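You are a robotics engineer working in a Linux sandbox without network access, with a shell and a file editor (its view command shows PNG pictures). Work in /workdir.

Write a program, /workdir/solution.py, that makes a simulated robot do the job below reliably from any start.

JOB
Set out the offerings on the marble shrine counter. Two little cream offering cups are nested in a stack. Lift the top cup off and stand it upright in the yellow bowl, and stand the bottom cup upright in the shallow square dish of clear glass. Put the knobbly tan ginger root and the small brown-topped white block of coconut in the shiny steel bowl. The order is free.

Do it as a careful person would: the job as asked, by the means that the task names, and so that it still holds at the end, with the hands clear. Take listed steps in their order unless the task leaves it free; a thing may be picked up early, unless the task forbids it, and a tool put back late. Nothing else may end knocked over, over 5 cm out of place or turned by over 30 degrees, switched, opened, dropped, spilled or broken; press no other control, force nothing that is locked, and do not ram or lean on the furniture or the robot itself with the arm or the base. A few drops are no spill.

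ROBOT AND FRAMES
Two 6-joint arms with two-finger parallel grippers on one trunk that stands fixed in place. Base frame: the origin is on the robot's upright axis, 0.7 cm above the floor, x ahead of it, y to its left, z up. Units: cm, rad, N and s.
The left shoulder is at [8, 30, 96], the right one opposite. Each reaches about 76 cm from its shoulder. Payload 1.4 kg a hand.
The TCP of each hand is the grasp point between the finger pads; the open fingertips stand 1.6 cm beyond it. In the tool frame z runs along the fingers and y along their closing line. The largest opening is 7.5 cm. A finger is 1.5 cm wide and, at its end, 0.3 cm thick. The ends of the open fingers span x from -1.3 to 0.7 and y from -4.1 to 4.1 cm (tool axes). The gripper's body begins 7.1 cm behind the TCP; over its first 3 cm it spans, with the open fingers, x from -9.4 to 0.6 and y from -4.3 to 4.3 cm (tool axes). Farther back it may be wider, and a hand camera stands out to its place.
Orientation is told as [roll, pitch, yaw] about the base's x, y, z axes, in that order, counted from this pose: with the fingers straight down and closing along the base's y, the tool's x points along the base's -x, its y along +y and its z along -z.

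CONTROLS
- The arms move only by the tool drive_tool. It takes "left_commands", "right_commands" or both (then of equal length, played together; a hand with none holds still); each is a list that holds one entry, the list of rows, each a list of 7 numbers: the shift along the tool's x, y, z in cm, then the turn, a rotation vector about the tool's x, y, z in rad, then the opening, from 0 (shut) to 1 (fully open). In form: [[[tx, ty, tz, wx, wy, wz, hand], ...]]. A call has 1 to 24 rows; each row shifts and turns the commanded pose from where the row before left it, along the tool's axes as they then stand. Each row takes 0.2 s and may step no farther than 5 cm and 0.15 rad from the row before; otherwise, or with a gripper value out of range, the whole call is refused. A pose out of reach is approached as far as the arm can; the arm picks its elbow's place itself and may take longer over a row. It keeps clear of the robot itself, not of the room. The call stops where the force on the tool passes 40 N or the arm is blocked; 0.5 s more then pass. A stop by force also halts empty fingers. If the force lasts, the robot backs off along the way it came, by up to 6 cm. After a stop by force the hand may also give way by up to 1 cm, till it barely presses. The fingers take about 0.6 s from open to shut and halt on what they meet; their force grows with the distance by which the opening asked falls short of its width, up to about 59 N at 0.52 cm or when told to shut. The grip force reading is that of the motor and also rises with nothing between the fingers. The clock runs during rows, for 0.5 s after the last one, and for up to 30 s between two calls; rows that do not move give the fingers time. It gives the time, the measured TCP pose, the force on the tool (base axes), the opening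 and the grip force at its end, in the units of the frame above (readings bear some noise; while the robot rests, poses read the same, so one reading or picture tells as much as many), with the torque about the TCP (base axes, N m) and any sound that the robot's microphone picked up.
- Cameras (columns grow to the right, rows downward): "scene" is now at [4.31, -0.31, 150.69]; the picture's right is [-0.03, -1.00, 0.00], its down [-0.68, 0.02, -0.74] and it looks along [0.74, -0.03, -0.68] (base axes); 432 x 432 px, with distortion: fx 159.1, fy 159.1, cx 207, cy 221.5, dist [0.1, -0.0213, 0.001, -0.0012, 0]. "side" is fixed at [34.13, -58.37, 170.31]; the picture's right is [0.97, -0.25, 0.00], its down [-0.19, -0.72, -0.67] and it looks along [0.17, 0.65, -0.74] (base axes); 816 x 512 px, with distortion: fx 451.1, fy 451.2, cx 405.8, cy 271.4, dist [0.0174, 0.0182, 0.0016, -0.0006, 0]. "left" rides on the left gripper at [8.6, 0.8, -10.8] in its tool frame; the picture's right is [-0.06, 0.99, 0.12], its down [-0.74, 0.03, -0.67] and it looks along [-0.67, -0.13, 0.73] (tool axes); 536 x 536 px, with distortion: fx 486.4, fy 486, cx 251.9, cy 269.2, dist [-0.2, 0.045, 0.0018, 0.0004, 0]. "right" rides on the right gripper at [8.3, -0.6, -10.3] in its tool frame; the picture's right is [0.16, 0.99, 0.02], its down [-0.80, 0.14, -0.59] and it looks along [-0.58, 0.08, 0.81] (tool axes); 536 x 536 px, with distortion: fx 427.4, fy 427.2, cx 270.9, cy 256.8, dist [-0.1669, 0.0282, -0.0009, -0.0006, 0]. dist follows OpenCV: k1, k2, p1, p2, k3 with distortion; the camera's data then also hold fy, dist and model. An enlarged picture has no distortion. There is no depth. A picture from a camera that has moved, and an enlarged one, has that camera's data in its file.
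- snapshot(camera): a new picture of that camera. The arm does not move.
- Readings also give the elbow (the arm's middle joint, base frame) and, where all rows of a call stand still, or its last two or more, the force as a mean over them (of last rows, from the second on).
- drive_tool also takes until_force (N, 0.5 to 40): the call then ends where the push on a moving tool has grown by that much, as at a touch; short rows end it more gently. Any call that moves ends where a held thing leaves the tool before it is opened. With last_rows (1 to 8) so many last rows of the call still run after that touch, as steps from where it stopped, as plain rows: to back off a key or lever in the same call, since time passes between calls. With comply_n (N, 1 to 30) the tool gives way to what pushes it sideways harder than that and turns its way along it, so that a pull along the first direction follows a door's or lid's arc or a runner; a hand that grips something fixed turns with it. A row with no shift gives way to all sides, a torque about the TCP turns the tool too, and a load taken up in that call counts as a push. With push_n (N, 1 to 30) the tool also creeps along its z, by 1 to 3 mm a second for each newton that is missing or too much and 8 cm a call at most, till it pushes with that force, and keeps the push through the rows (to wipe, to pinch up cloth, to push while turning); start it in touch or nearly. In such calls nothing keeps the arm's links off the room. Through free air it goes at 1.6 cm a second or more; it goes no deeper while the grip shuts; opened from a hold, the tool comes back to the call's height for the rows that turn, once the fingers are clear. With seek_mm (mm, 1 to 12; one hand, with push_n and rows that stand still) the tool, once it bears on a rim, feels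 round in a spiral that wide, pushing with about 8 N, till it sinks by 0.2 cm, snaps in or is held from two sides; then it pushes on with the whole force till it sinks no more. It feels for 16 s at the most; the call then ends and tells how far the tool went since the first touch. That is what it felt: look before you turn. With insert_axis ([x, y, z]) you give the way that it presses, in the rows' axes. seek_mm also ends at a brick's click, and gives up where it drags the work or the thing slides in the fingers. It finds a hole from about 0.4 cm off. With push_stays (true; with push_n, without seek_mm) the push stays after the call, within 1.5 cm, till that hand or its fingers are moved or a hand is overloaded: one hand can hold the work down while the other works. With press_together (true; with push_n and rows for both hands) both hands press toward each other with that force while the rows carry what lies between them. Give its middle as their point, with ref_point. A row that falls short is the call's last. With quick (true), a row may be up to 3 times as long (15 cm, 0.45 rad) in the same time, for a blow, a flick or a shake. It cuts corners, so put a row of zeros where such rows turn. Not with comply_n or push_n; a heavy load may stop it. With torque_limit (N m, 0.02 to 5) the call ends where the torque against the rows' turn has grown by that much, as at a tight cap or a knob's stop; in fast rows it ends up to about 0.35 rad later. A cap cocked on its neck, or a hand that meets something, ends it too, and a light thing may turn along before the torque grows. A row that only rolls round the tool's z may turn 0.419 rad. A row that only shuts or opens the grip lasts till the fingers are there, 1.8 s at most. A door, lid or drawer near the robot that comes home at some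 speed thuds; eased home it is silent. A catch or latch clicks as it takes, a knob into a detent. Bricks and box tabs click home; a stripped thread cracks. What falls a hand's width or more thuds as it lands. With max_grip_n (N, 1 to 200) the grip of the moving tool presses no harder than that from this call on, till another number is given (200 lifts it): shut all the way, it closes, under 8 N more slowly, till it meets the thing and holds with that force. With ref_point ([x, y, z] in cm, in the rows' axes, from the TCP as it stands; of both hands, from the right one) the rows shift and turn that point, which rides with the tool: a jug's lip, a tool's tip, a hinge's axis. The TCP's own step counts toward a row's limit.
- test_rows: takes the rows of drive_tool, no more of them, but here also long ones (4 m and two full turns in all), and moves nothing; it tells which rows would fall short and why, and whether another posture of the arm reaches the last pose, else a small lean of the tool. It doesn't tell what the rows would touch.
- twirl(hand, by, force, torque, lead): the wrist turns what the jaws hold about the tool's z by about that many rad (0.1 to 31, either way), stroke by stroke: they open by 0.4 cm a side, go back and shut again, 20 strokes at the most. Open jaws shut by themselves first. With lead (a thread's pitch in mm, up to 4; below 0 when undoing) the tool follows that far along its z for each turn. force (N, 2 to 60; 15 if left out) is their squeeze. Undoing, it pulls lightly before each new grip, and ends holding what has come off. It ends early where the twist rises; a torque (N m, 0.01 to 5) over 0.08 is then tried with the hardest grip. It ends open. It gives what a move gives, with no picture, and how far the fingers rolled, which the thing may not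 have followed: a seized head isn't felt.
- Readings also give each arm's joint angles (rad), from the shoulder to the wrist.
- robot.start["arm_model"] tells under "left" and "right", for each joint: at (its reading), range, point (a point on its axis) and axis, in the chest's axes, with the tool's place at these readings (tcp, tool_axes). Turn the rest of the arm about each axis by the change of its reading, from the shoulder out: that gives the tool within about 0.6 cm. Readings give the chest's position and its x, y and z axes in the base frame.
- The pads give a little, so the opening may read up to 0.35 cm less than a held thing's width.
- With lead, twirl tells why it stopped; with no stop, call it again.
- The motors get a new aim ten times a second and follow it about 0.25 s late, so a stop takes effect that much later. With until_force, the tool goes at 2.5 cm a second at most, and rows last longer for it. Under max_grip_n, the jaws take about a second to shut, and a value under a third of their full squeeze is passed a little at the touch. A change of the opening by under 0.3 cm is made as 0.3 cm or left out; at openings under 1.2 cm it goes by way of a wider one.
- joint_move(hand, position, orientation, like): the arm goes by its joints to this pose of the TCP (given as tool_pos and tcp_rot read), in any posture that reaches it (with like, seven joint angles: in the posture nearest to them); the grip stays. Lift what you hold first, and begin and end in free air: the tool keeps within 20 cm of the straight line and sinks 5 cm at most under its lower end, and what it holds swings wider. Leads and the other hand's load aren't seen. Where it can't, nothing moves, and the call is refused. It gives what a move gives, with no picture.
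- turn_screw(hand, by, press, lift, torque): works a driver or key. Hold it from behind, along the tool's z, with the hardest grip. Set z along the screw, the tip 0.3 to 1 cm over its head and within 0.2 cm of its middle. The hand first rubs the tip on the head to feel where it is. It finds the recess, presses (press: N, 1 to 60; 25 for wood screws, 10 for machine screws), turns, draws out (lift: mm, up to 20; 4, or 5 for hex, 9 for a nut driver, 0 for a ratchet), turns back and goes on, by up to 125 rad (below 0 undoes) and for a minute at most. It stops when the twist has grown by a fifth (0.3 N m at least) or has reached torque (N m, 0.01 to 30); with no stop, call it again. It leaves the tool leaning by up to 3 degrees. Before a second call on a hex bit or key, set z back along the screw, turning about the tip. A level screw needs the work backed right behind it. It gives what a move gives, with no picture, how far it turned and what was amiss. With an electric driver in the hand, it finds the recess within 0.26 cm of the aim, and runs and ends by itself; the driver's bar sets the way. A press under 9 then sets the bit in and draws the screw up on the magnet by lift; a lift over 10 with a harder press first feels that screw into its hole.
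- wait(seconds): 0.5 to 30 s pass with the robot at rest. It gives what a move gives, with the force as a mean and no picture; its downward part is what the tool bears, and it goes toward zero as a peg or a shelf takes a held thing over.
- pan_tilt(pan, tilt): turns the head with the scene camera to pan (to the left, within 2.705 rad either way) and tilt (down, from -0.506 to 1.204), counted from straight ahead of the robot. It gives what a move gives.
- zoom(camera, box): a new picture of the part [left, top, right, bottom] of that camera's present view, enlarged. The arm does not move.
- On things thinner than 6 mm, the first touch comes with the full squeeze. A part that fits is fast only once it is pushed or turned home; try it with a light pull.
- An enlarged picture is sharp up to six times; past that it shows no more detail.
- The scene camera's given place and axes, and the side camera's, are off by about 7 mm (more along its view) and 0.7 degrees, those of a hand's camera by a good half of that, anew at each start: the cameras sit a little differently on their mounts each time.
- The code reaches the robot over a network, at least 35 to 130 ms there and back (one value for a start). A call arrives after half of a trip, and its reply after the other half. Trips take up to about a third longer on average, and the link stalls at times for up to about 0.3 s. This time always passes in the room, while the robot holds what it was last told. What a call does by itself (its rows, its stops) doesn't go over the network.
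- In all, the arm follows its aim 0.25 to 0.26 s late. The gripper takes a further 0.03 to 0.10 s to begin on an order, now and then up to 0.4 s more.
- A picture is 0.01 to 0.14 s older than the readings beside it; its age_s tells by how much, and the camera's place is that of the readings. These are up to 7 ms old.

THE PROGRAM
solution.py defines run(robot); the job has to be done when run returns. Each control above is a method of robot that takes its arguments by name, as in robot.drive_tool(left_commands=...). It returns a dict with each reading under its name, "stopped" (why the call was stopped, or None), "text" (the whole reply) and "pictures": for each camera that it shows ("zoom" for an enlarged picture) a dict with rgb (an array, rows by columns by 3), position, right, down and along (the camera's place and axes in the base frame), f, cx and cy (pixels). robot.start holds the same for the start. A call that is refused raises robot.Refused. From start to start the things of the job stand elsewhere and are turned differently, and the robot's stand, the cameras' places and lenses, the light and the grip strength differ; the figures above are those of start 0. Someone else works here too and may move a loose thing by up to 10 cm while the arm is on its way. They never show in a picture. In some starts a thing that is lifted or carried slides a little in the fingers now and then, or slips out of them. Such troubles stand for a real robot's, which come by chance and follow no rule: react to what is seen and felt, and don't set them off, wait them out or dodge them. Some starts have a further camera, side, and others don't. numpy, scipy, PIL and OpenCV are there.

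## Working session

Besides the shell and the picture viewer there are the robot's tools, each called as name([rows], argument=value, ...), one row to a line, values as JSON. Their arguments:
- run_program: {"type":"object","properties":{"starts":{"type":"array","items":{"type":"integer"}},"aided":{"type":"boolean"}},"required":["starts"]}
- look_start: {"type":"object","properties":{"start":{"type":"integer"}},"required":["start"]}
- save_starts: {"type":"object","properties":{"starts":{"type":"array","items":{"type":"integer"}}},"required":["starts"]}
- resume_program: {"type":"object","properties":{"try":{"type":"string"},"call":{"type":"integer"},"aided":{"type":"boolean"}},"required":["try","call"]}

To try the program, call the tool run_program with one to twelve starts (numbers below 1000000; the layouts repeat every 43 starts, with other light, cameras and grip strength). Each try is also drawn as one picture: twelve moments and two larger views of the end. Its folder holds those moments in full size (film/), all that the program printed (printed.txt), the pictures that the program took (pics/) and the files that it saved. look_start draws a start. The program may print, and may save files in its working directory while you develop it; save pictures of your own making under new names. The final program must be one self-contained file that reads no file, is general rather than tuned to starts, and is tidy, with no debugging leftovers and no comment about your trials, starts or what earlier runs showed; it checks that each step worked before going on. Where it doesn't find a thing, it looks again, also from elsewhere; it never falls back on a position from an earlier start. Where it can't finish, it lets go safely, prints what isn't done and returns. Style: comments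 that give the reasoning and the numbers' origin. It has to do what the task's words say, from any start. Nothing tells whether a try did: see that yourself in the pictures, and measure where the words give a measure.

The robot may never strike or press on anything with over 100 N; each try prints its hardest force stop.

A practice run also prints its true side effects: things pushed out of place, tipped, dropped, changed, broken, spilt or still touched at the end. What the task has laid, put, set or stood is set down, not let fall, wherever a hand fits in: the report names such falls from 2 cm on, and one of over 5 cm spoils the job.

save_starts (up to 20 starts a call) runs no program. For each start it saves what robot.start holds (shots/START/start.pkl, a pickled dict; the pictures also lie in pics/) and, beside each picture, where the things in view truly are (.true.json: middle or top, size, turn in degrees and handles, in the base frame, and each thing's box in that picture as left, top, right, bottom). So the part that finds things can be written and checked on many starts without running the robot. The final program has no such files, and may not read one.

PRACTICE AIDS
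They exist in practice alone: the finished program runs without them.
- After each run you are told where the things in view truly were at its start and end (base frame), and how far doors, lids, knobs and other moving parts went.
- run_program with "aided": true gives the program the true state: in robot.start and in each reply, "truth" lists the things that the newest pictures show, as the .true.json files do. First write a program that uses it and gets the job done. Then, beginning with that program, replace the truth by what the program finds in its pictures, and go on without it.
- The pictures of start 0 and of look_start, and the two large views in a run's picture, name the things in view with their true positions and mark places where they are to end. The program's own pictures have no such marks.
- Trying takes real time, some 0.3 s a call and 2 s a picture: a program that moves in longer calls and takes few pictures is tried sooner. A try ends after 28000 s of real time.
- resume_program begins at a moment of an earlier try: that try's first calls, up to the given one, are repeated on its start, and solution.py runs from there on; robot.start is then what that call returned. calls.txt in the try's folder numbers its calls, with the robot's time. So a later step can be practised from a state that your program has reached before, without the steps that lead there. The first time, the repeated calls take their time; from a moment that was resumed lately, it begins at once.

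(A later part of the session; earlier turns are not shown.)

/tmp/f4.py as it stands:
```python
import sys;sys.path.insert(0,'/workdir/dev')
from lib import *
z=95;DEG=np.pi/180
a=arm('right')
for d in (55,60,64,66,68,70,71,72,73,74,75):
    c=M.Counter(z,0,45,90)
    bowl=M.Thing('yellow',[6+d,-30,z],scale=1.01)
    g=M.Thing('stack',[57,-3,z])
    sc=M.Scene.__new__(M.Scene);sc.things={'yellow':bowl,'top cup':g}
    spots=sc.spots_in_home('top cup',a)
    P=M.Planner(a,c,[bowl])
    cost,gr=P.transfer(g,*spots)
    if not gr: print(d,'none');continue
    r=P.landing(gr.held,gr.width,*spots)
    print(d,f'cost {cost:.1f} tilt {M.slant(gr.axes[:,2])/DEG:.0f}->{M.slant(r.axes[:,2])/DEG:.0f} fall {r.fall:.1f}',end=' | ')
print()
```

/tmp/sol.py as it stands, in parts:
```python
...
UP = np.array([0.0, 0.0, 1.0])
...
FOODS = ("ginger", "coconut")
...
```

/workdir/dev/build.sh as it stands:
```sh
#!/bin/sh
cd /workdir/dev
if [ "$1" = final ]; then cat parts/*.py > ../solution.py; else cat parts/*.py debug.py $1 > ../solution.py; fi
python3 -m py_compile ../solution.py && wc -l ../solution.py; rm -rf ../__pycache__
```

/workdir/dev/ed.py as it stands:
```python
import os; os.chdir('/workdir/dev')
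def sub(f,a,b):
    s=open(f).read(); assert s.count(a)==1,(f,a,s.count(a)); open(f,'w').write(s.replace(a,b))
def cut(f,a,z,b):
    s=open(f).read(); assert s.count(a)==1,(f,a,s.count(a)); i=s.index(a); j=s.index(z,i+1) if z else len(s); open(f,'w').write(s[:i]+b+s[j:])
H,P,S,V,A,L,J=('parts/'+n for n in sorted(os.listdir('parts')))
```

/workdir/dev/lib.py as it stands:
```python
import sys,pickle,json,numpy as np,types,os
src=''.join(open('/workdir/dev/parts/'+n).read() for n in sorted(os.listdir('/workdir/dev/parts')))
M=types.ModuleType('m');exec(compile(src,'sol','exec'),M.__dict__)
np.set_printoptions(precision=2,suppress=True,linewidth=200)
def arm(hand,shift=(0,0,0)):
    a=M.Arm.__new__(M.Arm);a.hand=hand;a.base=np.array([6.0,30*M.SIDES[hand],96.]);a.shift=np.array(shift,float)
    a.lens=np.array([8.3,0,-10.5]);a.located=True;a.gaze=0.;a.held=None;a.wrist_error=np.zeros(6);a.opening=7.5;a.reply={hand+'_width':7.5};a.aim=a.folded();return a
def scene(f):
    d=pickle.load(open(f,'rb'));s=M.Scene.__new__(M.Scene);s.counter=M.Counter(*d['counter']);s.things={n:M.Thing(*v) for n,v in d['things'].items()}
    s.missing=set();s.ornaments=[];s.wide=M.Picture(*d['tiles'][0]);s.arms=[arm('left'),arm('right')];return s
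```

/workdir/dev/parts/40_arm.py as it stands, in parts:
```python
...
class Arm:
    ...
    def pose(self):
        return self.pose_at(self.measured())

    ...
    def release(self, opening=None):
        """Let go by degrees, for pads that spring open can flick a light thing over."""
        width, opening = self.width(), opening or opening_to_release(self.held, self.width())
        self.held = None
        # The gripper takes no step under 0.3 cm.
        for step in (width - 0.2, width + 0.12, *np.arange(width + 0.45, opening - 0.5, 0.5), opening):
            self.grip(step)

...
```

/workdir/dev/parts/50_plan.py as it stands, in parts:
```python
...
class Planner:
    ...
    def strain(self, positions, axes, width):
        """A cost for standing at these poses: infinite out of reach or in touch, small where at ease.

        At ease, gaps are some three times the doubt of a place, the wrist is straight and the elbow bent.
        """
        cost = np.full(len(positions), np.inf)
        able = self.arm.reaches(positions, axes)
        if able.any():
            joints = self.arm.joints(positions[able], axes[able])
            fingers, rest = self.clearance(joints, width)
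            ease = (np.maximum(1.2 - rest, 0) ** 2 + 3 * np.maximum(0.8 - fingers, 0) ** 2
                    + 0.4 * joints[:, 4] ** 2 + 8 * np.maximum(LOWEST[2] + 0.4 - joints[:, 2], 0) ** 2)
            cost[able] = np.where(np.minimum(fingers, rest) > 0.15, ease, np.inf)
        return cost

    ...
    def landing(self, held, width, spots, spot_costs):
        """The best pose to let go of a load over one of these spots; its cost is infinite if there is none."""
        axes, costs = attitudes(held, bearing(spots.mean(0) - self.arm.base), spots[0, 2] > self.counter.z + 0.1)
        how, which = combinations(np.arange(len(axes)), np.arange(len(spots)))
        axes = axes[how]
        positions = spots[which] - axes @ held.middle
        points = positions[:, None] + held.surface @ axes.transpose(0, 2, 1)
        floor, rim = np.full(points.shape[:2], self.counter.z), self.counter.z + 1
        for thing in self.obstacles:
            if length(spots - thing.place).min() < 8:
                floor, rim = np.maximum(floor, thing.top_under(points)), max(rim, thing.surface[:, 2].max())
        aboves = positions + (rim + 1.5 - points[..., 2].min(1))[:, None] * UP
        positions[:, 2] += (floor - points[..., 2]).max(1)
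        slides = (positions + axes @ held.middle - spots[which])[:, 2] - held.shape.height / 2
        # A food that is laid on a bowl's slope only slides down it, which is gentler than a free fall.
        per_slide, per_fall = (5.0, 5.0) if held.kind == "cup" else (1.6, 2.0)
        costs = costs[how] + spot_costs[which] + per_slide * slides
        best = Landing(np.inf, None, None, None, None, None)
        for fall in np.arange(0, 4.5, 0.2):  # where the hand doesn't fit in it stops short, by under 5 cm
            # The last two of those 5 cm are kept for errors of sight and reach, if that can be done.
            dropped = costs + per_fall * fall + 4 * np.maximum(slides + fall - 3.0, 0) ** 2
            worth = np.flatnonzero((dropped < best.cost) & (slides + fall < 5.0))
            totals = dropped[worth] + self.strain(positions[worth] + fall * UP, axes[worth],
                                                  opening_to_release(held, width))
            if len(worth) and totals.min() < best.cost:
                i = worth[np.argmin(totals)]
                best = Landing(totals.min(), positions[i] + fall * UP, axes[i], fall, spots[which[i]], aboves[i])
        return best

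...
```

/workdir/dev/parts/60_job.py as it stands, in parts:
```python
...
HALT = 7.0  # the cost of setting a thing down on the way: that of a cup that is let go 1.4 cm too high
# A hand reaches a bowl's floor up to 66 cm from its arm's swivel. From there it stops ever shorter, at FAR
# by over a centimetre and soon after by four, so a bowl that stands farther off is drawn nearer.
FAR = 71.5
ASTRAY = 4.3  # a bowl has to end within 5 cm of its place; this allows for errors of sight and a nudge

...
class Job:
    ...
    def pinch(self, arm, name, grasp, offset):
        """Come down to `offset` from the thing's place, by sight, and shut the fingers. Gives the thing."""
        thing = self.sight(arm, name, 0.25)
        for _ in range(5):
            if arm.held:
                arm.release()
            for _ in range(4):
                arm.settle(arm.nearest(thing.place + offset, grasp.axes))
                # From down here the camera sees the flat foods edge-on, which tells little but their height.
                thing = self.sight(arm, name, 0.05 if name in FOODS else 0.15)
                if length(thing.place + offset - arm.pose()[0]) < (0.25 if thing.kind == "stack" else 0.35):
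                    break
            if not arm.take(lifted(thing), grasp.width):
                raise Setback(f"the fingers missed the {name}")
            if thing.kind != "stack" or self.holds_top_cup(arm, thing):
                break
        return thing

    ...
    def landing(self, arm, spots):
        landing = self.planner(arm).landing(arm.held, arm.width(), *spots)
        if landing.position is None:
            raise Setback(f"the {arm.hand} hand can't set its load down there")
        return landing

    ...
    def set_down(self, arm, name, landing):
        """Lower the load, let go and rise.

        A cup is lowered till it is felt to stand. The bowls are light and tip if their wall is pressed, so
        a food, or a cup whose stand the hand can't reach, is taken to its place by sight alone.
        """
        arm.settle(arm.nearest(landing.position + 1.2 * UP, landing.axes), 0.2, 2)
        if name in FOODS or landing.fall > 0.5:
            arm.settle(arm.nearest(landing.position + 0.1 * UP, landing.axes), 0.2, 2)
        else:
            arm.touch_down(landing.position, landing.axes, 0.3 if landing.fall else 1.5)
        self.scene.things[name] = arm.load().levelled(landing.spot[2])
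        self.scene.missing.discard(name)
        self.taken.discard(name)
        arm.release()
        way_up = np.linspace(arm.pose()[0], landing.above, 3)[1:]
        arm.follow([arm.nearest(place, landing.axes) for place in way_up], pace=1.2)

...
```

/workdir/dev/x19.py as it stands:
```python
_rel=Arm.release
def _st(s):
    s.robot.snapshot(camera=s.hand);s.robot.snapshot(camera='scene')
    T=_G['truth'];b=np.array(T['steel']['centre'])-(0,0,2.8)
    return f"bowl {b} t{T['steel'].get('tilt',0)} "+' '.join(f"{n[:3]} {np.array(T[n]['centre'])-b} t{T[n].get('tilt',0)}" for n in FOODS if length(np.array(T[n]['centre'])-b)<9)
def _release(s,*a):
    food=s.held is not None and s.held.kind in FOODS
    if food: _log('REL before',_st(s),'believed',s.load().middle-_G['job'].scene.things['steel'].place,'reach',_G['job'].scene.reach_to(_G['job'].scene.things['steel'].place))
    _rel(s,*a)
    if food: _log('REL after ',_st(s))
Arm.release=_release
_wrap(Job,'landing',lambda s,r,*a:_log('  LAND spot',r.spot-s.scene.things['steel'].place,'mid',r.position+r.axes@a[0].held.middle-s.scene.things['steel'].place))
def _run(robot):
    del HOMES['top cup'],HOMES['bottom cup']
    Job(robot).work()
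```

```bash
cd /workdir/dev; cat > /tmp/e.py <<'E'
from ed import *
sub(L,"np.minimum(fingers, rest) > 0.15","np.minimum(fingers, rest) > 0.17")
sub(L,"else (1.6, 2.0)","else (2.0, 3.2)")
sub(J,'''# A hand reaches a bowl's floor up to 66 cm from its arm's swivel. From there it stops ever shorter, at FAR
# by over a centimetre and soon after by four, so a bowl that stands farther off is drawn nearer.
FAR = 71.5
''','''# A hand reaches a bowl's floor up to about 65 cm from its arm's swivel. From there it stops ever shorter,
# and past FAR its load would fall 2 cm or so; a bowl that stands farther off is therefore drawn nearer.
FAR = {"yellow": 71.5, "steel": 66.5}  # a cup hangs lower below the fingers than a food does
''')
sub(J,"> FAR:","> FAR[home]:")
sub(J,'''0.2, 2)
        if name in FOODS or landing.fall > 0.5:''','''0.2, 2)
        free_trim = arm.trim
        if name in FOODS or landing.fall > 0.5:''')
sub(J,'''        arm.release()
        way_up = np.linspace(arm.pose()[0], landing.above, 3)[1:]''','''        arm.release()
        arm.trim = free_trim  # what it gained in touch would make the hand leave too low, and hook the rim
        way_up = np.linspace(arm.pose()[0], landing.above + 1.5 * UP, 4)[1:]''')
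E
PYTHONPATH=. python3 /tmp/e.py; grep -n "self.trim" parts/*.py | cut -c1-150; python3 /tmp/f4.py; python3 f3.py 66.5; sh build.sh x19.py
```

```text
parts/40_arm.py:64:        self.sense, self.trim = np.zeros(6), np.zeros(6)
parts/40_arm.py:195:                led = joints - self.wrist_error + sense * FRICTION + self.trim
parts/40_arm.py:211:        self.command, self.aim, self.trim = self.reading(), self.measured(), np.zeros(6)
parts/40_arm.py:216:        (position, axes), self.trim = self.reading(), np.zeros(6)
parts/40_arm.py:248:            self.trim = (self.trim + 0.9 * error).clip(-0.04, 0.04)
parts/40_arm.py:249:            if abs(self.trim[1]) == 0.04:  # more than sag and friction ask of the shoulder: the hand is blocked
parts/40_arm.py:250:                self.trim = np.zeros(6)
55 cost 0.4 tilt 42->42 fall 0.0 | 60 cost 0.7 tilt 46->46 fall 0.0 | 64 cost 2.4 tilt 54->54 fall 0.2 | 66 cost 3.8 tilt 56->56 fall 0.4 | 68 cost 6.3 tilt 62->62 fall 0.8 | 70 cost 8.3 tilt 62->65 fall 1.2 | 71 cost 9.6 tilt 60->66 fall 1.2 | 72 cost 12.1 tilt 66->69 fall 1.6 | 73 cost 14.8 tilt 64->70 fall 1.8 | 74 cost 18.3 tilt 66->72 fall 2.2 | 75 cost 22.8 tilt 66->75 fall 2.8 | 
  29 56.5 cost 2.2 (0.7) w 3.0 tilt 38->48 fall 0.0 DROP 0.8 short -1.2 el 0.28 [0.53 0.88] rim 0.7
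   9 56.7 cost 3.2 (1.3) w 3.0 tilt 48->42 fall 0.0 DROP 0.6 short -1.2 el 0.43 [0.55 1.12] rim 0.5
   4 57.9 cost 3.7 (1.8) w 3.0 tilt 50->42 fall 0.0 DROP 0.6 short -1.2 el 0.36 [0.6  1.17] rim 0.6
   7 59.3 cost 8.0 (2.7) w 5.9 tilt 38->42 fall 0.8 DROP 1.2 short -1.2 el 0.12 [0.25 1.75] rim 0.4
  13 61.1 cost 4.2 (1.2) w 3.0 tilt 42->48 fall 0.0 DROP 1.2 short -1.2 el 0.23 [0.2 1.1] rim 0.2
   0 62.3 cost 4.7 (1.7) w 3.0 tilt 50->48 fall 0.2 DROP 0.7 short -1.2 el 0.24 [0.4  0.69] rim 0.6
  18 63.1 cost 4.8 (1.4) w 3.0 tilt 30->48 fall 0.0 DROP 0.7 short -1.2 el 0.17 [0.3  0.55] rim 0.2
  21 63.8 cost 10.3 (2.9) w 5.9 tilt 50->54 fall 1.6 DROP 2.0 short -1.2 el 0.27 [0.27 1.36] rim 0.2
  17 64.1 cost 5.4 (0.8) w 3.0 tilt 34->51 fall 0.2 DROP 0.8 short -1.2 el 0.08 [0.25 0.47] rim 0.1
  19 64.2 cost 5.2 (0.7) w 3.0 tilt 34->51 fall 0.2 DROP 0.8 short -1.2 el 0.10 [0.25 0.47] rim 0.1
  23 64.4 cost 10.1 (2.6) w 5.9 tilt 40->54 fall 1.4 DROP 1.9 short -1.2 el 0.18 [0.18 1.19] rim -0.1
   6 64.5 cost 5.6 (0.8) w 3.0 tilt 46->51 fall 0.4 DROP 0.8 short -1.2 el 0.08 [0.25 0.49] rim 0.2
  10 64.6 cost 5.3 (0.7) w 3.0 tilt 34->51 fall 0.2 DROP 0.8 short -1.2 el 0.09 [0.25 0.47] rim 0.1
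  11 64.7 cost 10.3 (2.9) w 5.9 tilt 46->54 fall 1.4 DROP 1.8 short -1.2 el 0.15 [0.2 1.2] rim 0.0
   5 64.7 cost 8.0 (1.9) w 3.0 tilt 48->54 fall 0.6 DROP 1.0 short -1.2 el 0.02 [0.2  0.41] rim 0.0
  26 65.1 cost 6.0 (0.8) w 3.0 tilt 36->54 fall 0.4 DROP 1.1 short -1.2 el 0.18 [0.2  0.38] rim -0.0
  28 66.2 cost 7.1 (1.0) w 3.0 tilt 36->54 fall 0.4 DROP 1.1 short -1.2 el 0.02 [0.2  0.38] rim -0.0
  30 66.6 cost 7.1 (0.9) w 3.0 tilt 68->57 fall 0.6 DROP 1.5 short -1.2 el 0.15 [0.25 0.43] rim 0.1
   3 67.9 cost 8.6 (0.7) w 3.0 tilt 46->54 fall 0.8 DROP 2.7 short 2.2 el 0.06 [0.2  2.35] rim 0.0
  16 69.2 cost 11.0 (2.6) w 3.0 tilt 50->57 fall 1.2 DROP 3.0 short 2.2 el 0.19 [0.2  2.34] rim 0.2
  22 69.3 cost 8.7 (0.9) w 3.0 tilt 64->57 fall 0.0 DROP 3.4 short 3.0 el 0.19 [0.22 2.64] rim 0.1
2032 ../solution.py
```

run_program(starts=[331,329,318,324,317,323,322,304], aided=true)

```text
start 331: the program ran to its end; ended at 270 s after 193 calls; force stops 0; side effects: fresh ginger root was let fall 4 cm into its place; picture: runs/102_start331/film.png
truly, at the start (base frame, cm): offering cup middle [56.6, -9.3, 97.2], turned 175.0 degrees; yellow dish middle [54.1, -28.7, 97.2], turned -20.0 degrees; offering cup middle [56.6, -9.3, 96.0], turned 175.0 degrees; glass ashtray middle [54.0, -42.9, 95.4], turned 84.0 degrees; fresh ginger root middle [53.7, 20.0, 95.3], turned -174.0 degrees; weighing bowl middle [71.2, 5.0, 97.0], turned -85.0 degrees; dried coconut piece middle [63.5, 25.0, 95.0], turned 2.0 degrees; incense bowl middle [65.5, 47.9, 98.7], turned 146.0 degrees; pagoda ornament middle [77.2, 30.4, 105.7], turned -178.0 degrees; pagoda ornament middle [68.2, -32.4, 108.4], turned -155.0 degrees
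truly, at the end (base frame, cm): offering cup middle [56.6, -9.3, 97.2], turned 175.0 degrees; yellow dish middle [54.1, -28.7, 97.2], turned -20.0 degrees; offering cup middle [56.6, -9.3, 96.0], turned 175.0 degrees; glass ashtray middle [54.0, -42.9, 95.4], turned 84.0 degrees; fresh ginger root middle [72.2, 3.6, 95.7], turned 143.0 degrees; weighing bowl middle [73.0, 3.7, 97.0], turned -93.0 degrees; dried coconut piece middle [71.1, 4.4, 97.6], turned -24.0 degrees
Moving the steel bowl: the steel bowl is no longer where it was.

start 329: the program ran to its end; ended at 191 s after 119 calls; force stops 0; side effects: none; picture: runs/102_start329/film.png
truly, at the start (base frame, cm): offering cup middle [57.8, 1.3, 97.2], turned -179.0 degrees; yellow dish middle [63.0, -18.5, 97.3], turned -89.0 degrees; offering cup middle [57.8, 1.3, 96.0], turned -179.0 degrees; glass ashtray middle [55.4, -33.4, 95.5], turned 65.0 degrees; fresh ginger root middle [54.5, 23.3, 95.3], turned 98.0 degrees; weighing bowl middle [74.2, 17.0, 97.0], turned 26.0 degrees; dried coconut piece middle [53.1, 34.4, 95.0], turned -53.0 degrees; incense bowl middle [61.3, 58.6, 98.7], turned 156.0 degrees
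truly, at the end (base frame, cm): offering cup middle [57.8, 1.3, 97.2], turned -179.0 degrees; yellow dish middle [63.0, -18.5, 97.3], turned -89.0 degrees; offering cup middle [57.8, 1.3, 96.0], turned -179.0 degrees; glass ashtray middle [55.4, -33.4, 95.5], turned 65.0 degrees; fresh ginger root middle [71.9, 17.5, 95.7], turned 157.0 degrees; weighing bowl middle [70.9, 17.6, 97.0], turned 25.0 degrees; dried coconut piece middle [70.8, 15.7, 96.2], turned -4.0 degrees

start 318: the program ran to its end; ended at 142 s after 91 calls; force stops 0; side effects: none; picture: runs/102_start318/film.png
truly, at the start (base frame, cm): offering cup middle [53.5, -3.2, 98.6], turned 177.0 degrees; yellow dish middle [50.3, -15.1, 98.7], turned 7.0 degrees; offering cup middle [53.5, -3.2, 97.4], turned 177.0 degrees; glass ashtray middle [54.3, -32.3, 96.9], turned 111.0 degrees; fresh ginger root middle [59.7, 31.0, 96.7], turned -143.0 degrees; weighing bowl middle [68.5, 15.6, 98.4], turned 170.0 degrees; dried coconut piece middle [51.8, 35.3, 96.4], turned 138.0 degrees; incense bowl middle [60.3, 54.4, 100.2], turned 175.0 degrees; pagoda ornament middle [71.6, 32.2, 108.5], turned 155.0 degrees; pagoda ornament middle [72.6, -30.2, 110.8], turned -177.0 degrees
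truly, at the end (base frame, cm): offering cup middle [53.5, -3.2, 98.6], turned 177.0 degrees; yellow dish middle [50.3, -15.1, 98.7], turned 7.0 degrees; offering cup middle [53.5, -3.2, 97.4], turned 177.0 degrees; glass ashtray middle [54.3, -32.3, 96.9], turned 111.0 degrees; fresh ginger root middle [68.2, 15.8, 97.1], turned 165.0 degrees; weighing bowl middle [68.6, 15.6, 98.4], turned 168.0 degrees; dried coconut piece middle [69.2, 17.7, 97.9], turned 171.0 degrees

start 324: the program ran to its end; ended at 194 s after 130 calls; force stops 0; side effects: none; picture: runs/102_start324/film.png
truly, at the start (base frame, cm): offering cup middle [60.3, -0.5, 98.7], turned -177.0 degrees; yellow dish middle [73.5, -3.8, 98.8], turned 17.0 degrees; offering cup middle [60.3, -0.5, 97.5], turned -177.0 degrees; glass ashtray middle [64.1, -26.9, 97.0], turned 60.0 degrees; fresh ginger root middle [61.5, 37.1, 96.8], turned -91.0 degrees; weighing bowl middle [71.3, 12.4, 98.5], turned -103.0 degrees; dried coconut piece middle [63.6, 24.8, 96.5], turned -162.0 degrees; incense bowl middle [62.3, 55.8, 100.3], turned -162.0 degrees; pagoda ornament middle [77.5, 40.8, 107.2], turned 145.0 degrees; pagoda ornament middle [79.4, -19.2, 111.7], turned 176.0 degrees
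truly, at the end (base frame, cm): offering cup middle [60.3, -0.5, 98.7], turned -177.0 degrees; yellow dish middle [73.5, -3.8, 98.8], turned 17.0 degrees; offering cup middle [60.3, -0.5, 97.5], turned -177.0 degrees; glass ashtray middle [64.1, -26.9, 97.0], turned 60.0 degrees; fresh ginger root middle [70.3, 13.4, 97.2], turned -71.0 degrees; weighing bowl middle [68.0, 13.1, 98.5], turned -103.0 degrees; dried coconut piece middle [67.7, 14.4, 98.0], turned -176.0 degrees

start 317: the program ran to its end; ended at 205 s after 131 calls; force stops 0; side effects: none; picture: runs/102_start317/film.png
truly, at the start (base frame, cm): offering cup middle [59.3, -8.9, 97.0], turned 177.0 degrees; yellow dish middle [59.3, -21.7, 97.1], turned -94.0 degrees; offering cup middle [59.3, -8.9, 95.8], turned 177.0 degrees; glass ashtray middle [55.6, -41.8, 95.3], turned 64.0 degrees; fresh ginger root middle [56.6, 16.1, 95.1], turned 82.0 degrees; weighing bowl middle [75.8, 10.7, 96.8], turned -40.0 degrees; dried coconut piece middle [63.5, 36.1, 94.8], turned 144.0 degrees; incense bowl middle [68.0, 48.5, 98.5], turned 170.0 degrees; pagoda ornament middle [72.9, -32.2, 109.4], turned 179.0 degrees; pagoda ornament middle [78.5, 32.3, 106.4], turned 131.0 degrees
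truly, at the end (base frame, cm): offering cup middle [59.3, -8.9, 97.0], turned 177.0 degrees; yellow dish middle [59.3, -21.7, 97.1], turned -94.0 degrees; offering cup middle [59.3, -8.9, 95.8], turned 177.0 degrees; glass ashtray middle [55.6, -41.8, 95.3], turned 64.0 degrees; fresh ginger root middle [73.4, 10.3, 95.5], turned 128.0 degrees; weighing bowl middle [72.9, 11.3, 96.8], turned -42.0 degrees; dried coconut piece middle [73.7, 13.0, 95.8], turned 152.0 degrees

start 323: the program ran to its end; ended at 192 s after 127 calls; force stops 0; side effects: fresh ginger root was let fall 3 cm into its place; picture: runs/102_start323/film.png
truly, at the start (base frame, cm): offering cup middle [63.8, -3.9, 98.0], turned -179.0 degrees; yellow dish middle [69.3, -14.7, 98.1], turned 91.0 degrees; offering cup middle [63.8, -3.9, 96.9], turned -179.0 degrees; glass ashtray middle [64.4, -32.4, 96.4], turned -95.0 degrees; fresh ginger root middle [61.5, 19.3, 96.2], turned -170.0 degrees; weighing bowl middle [76.3, 12.2, 97.9], turned -111.0 degrees; dried coconut piece middle [63.5, 27.2, 95.9], turned 131.0 degrees; incense bowl middle [66.9, 52.0, 99.6], turned 171.0 degrees; pagoda ornament middle [77.7, 38.7, 108.1], turned -171.0 degrees; pagoda ornament middle [80.7, -28.7, 109.7], turned -175.0 degrees
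truly, at the end (base frame, cm): offering cup middle [63.8, -3.9, 98.0], turned -179.0 degrees; yellow dish middle [69.3, -14.7, 98.1], turned 91.0 degrees; offering cup middle [63.8, -3.9, 96.9], turned -179.0 degrees; glass ashtray middle [64.4, -32.4, 96.4], turned -95.0 degrees; fresh ginger root middle [74.1, 11.5, 96.6], turned 156.0 degrees; weighing bowl middle [73.7, 12.9, 97.9], turned -112.0 degrees; dried coconut piece middle [74.7, 14.7, 96.7], turned 155.0 degrees

start 322: the program ran to its end; ended at 212 s after 147 calls; force stops 0; side effects: weighing bowl was pushed out of place; fresh ginger root was let fall 3 cm into its place; picture: runs/102_start322/film.png
truly, at the start (base frame, cm): offering cup middle [59.6, -9.5, 98.4], turned 179.0 degrees; yellow dish middle [60.2, -22.4, 98.4], turned -143.0 degrees; offering cup middle [59.6, -9.5, 97.2], turned 179.0 degrees; glass ashtray middle [58.5, -39.3, 96.7], turned 167.0 degrees; fresh ginger root middle [68.8, 19.1, 96.5], turned 86.0 degrees; weighing bowl middle [68.2, 5.1, 98.2], turned -60.0 degrees; dried coconut piece middle [62.5, 28.1, 96.2], turned 49.0 degrees; incense bowl middle [64.2, 46.5, 99.9], turned 161.0 degrees; pagoda ornament middle [73.3, -29.7, 111.4], turned 146.0 degrees; pagoda ornament middle [75.9, 28.9, 107.5], turned 149.0 degrees
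truly, at the end (base frame, cm): offering cup middle [59.6, -9.5, 98.4], turned 179.0 degrees; yellow dish middle [60.2, -22.4, 98.4], turned -143.0 degrees; offering cup middle [59.6, -9.5, 97.2], turned 179.0 degrees; glass ashtray middle [58.5, -39.3, 96.7], turned 167.0 degrees; fresh ginger root middle [68.9, -3.0, 97.1], turned 39.0 degrees; weighing bowl middle [67.5, -1.1, 98.2], turned -59.0 degrees; dried coconut piece middle [67.3, 0.3, 96.6], turned 4.0 degrees
Moving the steel bowl: the steel bowl is no longer where it was.

start 304: the program ran to its end; ended at 176 s after 123 calls; force stops 0; side effects: none; picture: runs/102_start304/film.png
truly, at the start (base frame, cm): offering cup middle [54.7, -7.7, 98.7], turned 174.0 degrees; yellow dish middle [70.0, -16.8, 98.8], turned -178.0 degrees; offering cup middle [54.7, -7.7, 97.6], turned 174.0 degrees; glass ashtray middle [55.9, -40.5, 97.1], turned 48.0 degrees; fresh ginger root middle [65.2, 19.7, 96.9], turned 154.0 degrees; weighing bowl middle [71.5, 2.4, 98.5], turned -32.0 degrees; dried coconut piece middle [54.5, 26.9, 96.6], turned -176.0 degrees; incense bowl middle [64.4, 48.0, 100.3], turned 135.0 degrees; pagoda ornament middle [78.3, 22.2, 107.0], turned -180.0 degrees; pagoda ornament middle [72.3, -34.8, 111.7], turned -150.0 degrees
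truly, at the end (base frame, cm): offering cup middle [54.7, -7.7, 98.7], turned 174.0 degrees; yellow dish middle [70.0, -16.8, 98.8], turned -178.0 degrees; offering cup middle [54.7, -7.7, 97.6], turned 174.0 degrees; glass ashtray middle [55.9, -40.5, 97.1], turned 48.0 degrees; fresh ginger root middle [69.2, 4.9, 97.3], turned 126.0 degrees; weighing bowl middle [68.0, 4.9, 98.5], turned -36.0 degrees; dried coconut piece middle [69.6, 5.7, 99.1], turned 156.0 degrees
```

```bash
cd /workdir/runs; grep -E "TRUTH|HAUL|haul|PRINT|survey|truth|glance|confirm steel|REL|STOP" 102_start322/log.txt | cut -c1-210 | head -50; echo; grep -E "TRUTH|HAUL|PRINT|REL|STOP" 102_start331/log.txt | cut -c1-210;  for s in 329 318 324 317 323 304; do echo == $s; awk '/landing|LAND/{l[$3]=$0} /REL before/{print l["landing"]} /REL|PRINT|HAUL/{print}' 102_start$s/log.txt | cut -c11-190; done
```

```text
  9   10.6 survey z 96.5 53-88 |yel 61.4,-23.0 1.60 |ste 69.3,4.4 1.41 |gla 60.5,-40.3 1.38 |gin 70.0,18.2 1.52 |coc 63.4,27.1 1.28 |top 60.8,-10.1 1.40 19.3s
  9   10.6   truth |cup0 59.6,-9.5 y179 t0 |yell 60.2,-22.4 y-143 t0 |cup1 59.6,-9.5 y179 t0 |glas 58.5,-39.3 y167 t0 |ging 68.8,19.1 y86 t0 |stee 68.2,5.1 y-60 t0 |coco 62.5,28.1 y49 t0
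 11   39.2   confirm steel 0.68 [ 0.07 -0.06 -0.04]
 12   41.5 TRUTH moved steel [68.2, 5.1, 98.2] [69.5, -3.7, 98.2]
 13   41.5   confirm steel 0.06 [-0.23 -0.07 -0.09]
 13   41.5 PRINT Moving the steel bowl: the steel bowl is no longer where it was.
 21   48.0 survey |yel 61.4,-23.0 1.59 |ste 70.6,-4.4 1.46 |gla 60.5,-40.3 1.38 |gin 70.0,18.2 1.54 |coc 63.5,27.1 1.31 |top 60.8,-10.1 1.43 1.9s
 21   48.0   truth |cup0 59.6,-9.5 y179 t0 |yell 60.2,-22.4 y-143 t0 |cup1 59.6,-9.5 y179 t0 |glas 58.5,-39.3 y167 t0 |ging 68.8,19.1 y86 t0 |stee 69.5,-3.7 y-58 t0 |coco 62.5,28.1 y49 t0
 23   57.1   confirm steel 0.72 [ 0.09 -0.04 -0.09]
 25   59.7   confirm steel 0.67 [-0.03 -0.01 -0.09]
 26   59.7   glance |yel 61.4,-23.0 1.59 |ste 70.7,-4.4 0.67 |gla 60.5,-40.3 1.38 |gin 70.0,18.2 1.54 |coc 63.5,27.1 1.31 |top 60.8,-10.1 1.43 0.7s
 26   59.7 HAUL right steel step [-1.68  2.92  0.  ] rolls [15, 15, 15] ([69.5, -3.7, 98.2], -58, 0) reach 69.61
 32   68.6    haul 0.00 0.74 [ 69.92 -10.49 101.58] ([69.5, -4.0, 98.3], -59, 2) [(59.6, -9.5, 98.4, 0)]
 33   70.9 TRUTH moved steel [69.5, -4.0, 98.3] [67.6, -1.1, 98.4]
 35   70.9    haul 0.00 0.74 [ 68.08  -7.51 101.81] ([67.6, -1.1, 98.4], -58, 2) [(59.6, -9.5, 98.4, 0)]
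 38   72.1    haul 0.00 0.74 [ 67.99  -7.55 101.65] ([67.6, -1.1, 98.3], -58, 2) [(59.6, -9.5, 98.4, 0)]
 41   74.1    haul 0.54 0.77 [ 68.03  -7.67 101.57] ([67.6, -1.1, 98.3], -58, 2) [(59.6, -9.5, 98.4, 0)]
 44   75.8    haul 0.86 0.96 [ 68.02  -7.63 101.58] ([67.6, -1.2, 98.2], -59, 0) [(59.6, -9.5, 98.4, 0)]
 47   76.9    haul 1.19 1.25 [ 68.03  -7.66 101.57] ([67.6, -1.2, 98.2], -59, 0) [(59.6, -9.5, 98.4, 0)]
 62   91.4 survey |yel 61.4,-23.0 1.59 |ste 68.7,-1.9 1.46 |gla 60.5,-40.3 1.37 |gin 70.0,18.2 1.54 |coc 63.5,27.1 1.31 |top 60.8,-10.1 1.42 1.9s
 62   91.4   truth |cup0 59.6,-9.5 y179 t0 |yell 60.2,-22.4 y-143 t0 |cup1 59.6,-9.5 y179 t0 |glas 58.5,-39.3 y167 t0 |ging 68.8,19.1 y86 t0 |stee 67.6,-1.2 y-59 t0 |coco 62.5,28.1 y49 t0
 65  104.0   glance |yel 61.4,-23.0 1.59 |ste 68.7,-1.9 1.46 |gla 60.5,-40.3 1.37 |gin 69.9,18.2 0.95 |coc 63.5,27.1 1.31 |top 60.8,-10.1 1.42 0.4s
 80  121.3   confirm steel 0.65 [ 0.08 -0.1  -0.1 ]
 82  124.4   confirm steel 0.56 [0.08 0.01 0.17]
 90  130.7 REL before bowl [67.6 -1.2 95.4] t0 gin [-2.1  1.   5.4] t8 believed [-1.93  0.94  5.33] reach 68.79
 96  135.8 REL after  bowl [67.5 -1.2 95.4] t0 gin [ 1.5 -1.9  1.7] t114
104  143.4 survey |yel 61.4,-23.0 1.60 |ste 68.6,-1.8 1.43 |gla 60.5,-40.3 1.38 |gin 66.9,-1.0 0.62H |coc 63.4,27.1 1.31 |top 60.8,-10.1 1.41 11.4s
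104  143.4   truth |cup0 59.6,-9.5 y179 t0 |yell 60.2,-22.4 y-143 t0 |cup1 59.6,-9.5 y179 t0 |glas 58.5,-39.3 y167 t0 |ging 69.0,-3.1 y39 t114 |stee 67.5,-1.2 y-59 t0 |coco 62.5,28.1 y49 t0
108  167.6   glance |yel 61.4,-23.0 1.60 |ste 68.6,-1.8 1.43 |gla 60.5,-40.3 1.38 |gin 66.9,-1.0 0.62H |coc 63.5,27.1 0.74 |top 60.8,-10.1 1.41 0.4s
123  188.6   confirm steel 0.70 [ 0.01 -0.1  -0.06]
125  191.6   confirm steel 0.56 [0.14 0.04 0.33]
133  197.6 REL before bowl [67.5 -1.1 95.4] t0 gin [ 1.4 -1.9  1.7] t114 coc [1.  1.1 5.4] t13 believed [0.85 1.35 4.98] reach 68.84
139  203.4 REL after  bowl [67.5 -1.1 95.4] t0 gin [ 1.4 -1.9  1.7] t114 coc [-0.2  1.4  1.2] t0
147  211.3 survey |yel 61.4,-23.0 1.60 |ste 68.6,-1.7 1.49 |gla 60.5,-40.3 1.38 |gin 66.9,-1.0 0.62H |coc 69.6,-0.5 0.52H |top 60.8,-10.1 1.41 17.7s
147  211.3   truth |cup0 59.6,-9.5 y179 t0 |yell 60.2,-22.4 y-143 t0 |cup1 59.6,-9.5 y179 t0 |glas 58.5,-39.3 y167 t0 |ging 68.9,-3.0 y39 t114 |stee 67.5,-1.1 y-59 t0 |coco 67.3,0.3 y4 t0

 12   49.0 TRUTH moved steel [71.2, 5.0, 97.0] [75.3, 1.4, 97.0]
 13   49.0 PRINT Moving the steel bowl: the steel bowl is no longer where it was.
 26   67.3 HAUL left steel step [-3.34  1.38 -0.13] rolls [-39, -27, -21] ([75.3, 1.4, 97.0], -85, 0) reach 75.66
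 29   78.7 TRUTH moved steel [75.3, 1.4, 97.0] [74.8, -0.2, 99.2]
 32   83.6 TRUTH moved steel [74.8, -0.2, 99.2] [71.2, 1.7, 97.7]
 41   88.2 TRUTH moved steel [71.4, 1.7, 97.7] [71.0, 2.1, 97.3]
 69  118.0 HAUL left steel step [2.17 0.15 0.06] rolls [15, 21, 27] ([70.9, 2.1, 97.0], -97, 0) reach 71.09
 75  128.7 TRUTH moved steel [70.9, 2.1, 97.0] [70.7, 2.4, 97.1]
 78  132.4 TRUTH moved steel [70.7, 2.4, 97.1] [72.8, 3.1, 98.8]
 81  133.7 TRUTH moved steel [72.8, 3.1, 98.8] [72.8, 3.1, 97.8]
132  198.1 REL before bowl [73.2  3.6 94.2] t0 gin [-2.9  1.1  5.6] t0 believed [-2.99  1.13  5.64] reach 73.19
138  203.3 REL after  bowl [73.2  3.7 94.2] t0 gin [-0.7 -0.2  1.5] t0
178  254.9 REL before bowl [73.   3.7 94.2] t0 gin [-0.8 -0.1  1.5] t0 coc [-1.6  0.5  4.2] t21 believed [-2.07  0.83  4.22] reach 73.02
184  260.2 REL after  bowl [73.   3.7 94.2] t0 gin [-0.8 -0.1  1.5] t0 coc [-1.9  0.7  3.4] t0
== 329
 HAUL left steel step [-3.02  0.65  0.  ] rolls [9, 9, 9] ([74.2, 17.0, 97.0], 26, 0) reach 68.76
   landing 5.76 yaw -11 tilt 54 fall 0.60 total 0.91 0.1s
 REL before bowl [71.2 17.5 94.2] t0 gin [ 1.1 -0.1  2.1] t18 believed [ 1.12 -0.31  2.32] reach 65.83
 REL after  bowl [71.  17.6 94.2] t1 gin [ 0.9 -0.2  1.5] t1
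   landing 5.64 yaw -11 tilt 60 fall 0.00 total 2.33 0.1s
 REL before bowl [70.9 17.6 94.2] t0 gin [ 1.  -0.2  1.5] t0 coc [ 0.8 -1.6  3.8] t5 believed [ 0.88 -1.88  3.95] reach 65.54
 REL after  bowl [70.9 17.6 94.2] t0 gin [ 1.  -0.1  1.5] t0 coc [-0.1 -1.9  2. ] t69
== 318
   landing 6.11 yaw -12 tilt 54 fall 0.80 total 1.09 0.2s
 REL before bowl [68.5 15.6 95.6] t0 gin [ 1.9 -0.4  3.3] t19 believed [ 1.4  -0.37  3.42] reach 65.14
 REL after  bowl [68.7 15.5 95.6] t0 gin [-0.4  0.2  1.5] t0
   landing 5.25 yaw 3 tilt 60 fall 0.00 total 2.35 0.0s
 REL before bowl [68.7 15.5 95.6] t0 gin [-0.3  0.2  1.5] t0 coc [1.5 1.9 3.7] t10 believed [1.58 1.24 4.14] reach 65.30
 REL after  bowl [68.6 15.7 95.7] t1 gin [-0.4  0.1  1.5] t1 coc [0.6 2.  2.2] t66
== 324
 HAUL left steel step [-3.24  0.6   0.  ] rolls [9, 9, 9] ([71.3, 12.4, 98.5], -103, 0) reach 67.34
   landing 8.48 yaw -15 tilt 54 fall 1.80 total 1.87 0.3s
 REL before bowl [67.9 13.2 95.7] t0 gin [ 1.2 -0.3  3.3] t13 believed [ 1.16 -0.3   3.34] reach 63.93
 REL after  bowl [68.  13.1 95.7] t0 gin [2.2 0.3 1.5] t116
   landing 4.73 yaw 0 tilt 54 fall 0.00 total 2.25 0.0s
 REL before bowl [68.  13.1 95.7] t0 gin [2.3 0.3 1.5] t116 coc [0.3 1.4 3.8] t8 believed [0.39 1.6  4.03] reach 63.93
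 REL after  bowl [68.  13.1 95.7] t0 gin [2.3 0.3 1.5] t116 coc [-0.3  1.3  2.3] t40
== 317
 HAUL left steel step [-3.31  0.94 -0.06] rolls [27, 21, 15] ([75.8, 10.7, 96.8], -40, 0) reach 72.33
   landing 8.11 yaw -16 tilt 60 fall 1.00 total 2.69 0.1s
 REL before bowl [73.  11.2 94. ] t0 gin [-2.3  0.7  4.9] t14 believed [-2.21  0.54  4.97] reach 69.79
 REL after  bowl [72.9 11.3 94. ] t0 gin [ 0.5 -0.6  1.5] t0
   landing 7.21 yaw -16 tilt 63 fall 0.00 total 2.97 0.1s
 REL before bowl [72.9 11.3 94. ] t0 gin [ 0.6 -0.7  1.5] t0 coc [0.5 1.4 4.3] t23 believed [0.22 1.55 4.25] reach 69.45
 REL after  bowl [72.9 11.3 94. ] t0 gin [ 0.5 -1.   1.5] t0 coc [0.8 1.7 1.8] t88
== 323
 HAUL left steel step [-3.36  0.94 -0.06] rolls [-27, -21, -15] ([76.3, 12.2, 97.9], -111, 0) reach 72.12
   landing 7.75 yaw -15 tilt 60 fall 0.00 total 3.16 0.2s
 REL before bowl [73.7 12.9 95.1] t0 gin [-2.3  0.5  5.7] t4 believed [-2.86  0.72  5.42] reach 69.52
 REL after  bowl [73.7 12.9 95.1] t0 gin [ 0.8 -0.7  1.5] t0
   landing 7.55 yaw -15 tilt 63 fall 0.00 total 2.66 0.1s
 REL before bowl [73.7 12.9 95.1] t0 gin [ 0.8 -0.7  1.5] t0 coc [0.2 1.4 4.4] t14 believed [0.42 1.57 4.68] reach 69.22
 REL after  bowl [73.7 12.9 95.1] t0 gin [ 0.4 -1.4  1.5] t0 coc [1.  1.8 1.6] t159
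== 304
 HAUL left steel step [-3.18  1.11  0.  ] rolls [15, 15, 15] ([71.5, 2.4, 98.5], -32, 0) reach 70.86
   landing 8.92 yaw -22 tilt 60 fall 1.80 total 2.24 0.2s
 REL before bowl [68.2  4.4 95.7] t0 gin [1.7 0.1 3.4] t16 believed [1.8  1.03 3.68] reach 67.49
 REL after  bowl [68.1  4.6 95.7] t0 gin [1.1 0.2 1.6] t0
   landing 6.57 yaw -22 tilt 60 fall 0.00 total 2.38 0.1s
 REL before bowl [68.1  4.6 95.7] t0 gin [1.1 0.2 1.6] t0 coc [1.7 0.9 3.7] t6 believed [1.63 0.91 3.94] reach 67.02
 REL after  bowl [68.   4.9 95.7] t0 gin [1.2 0.  1.6] t0 coc [1.6 0.8 3.4] t0
```

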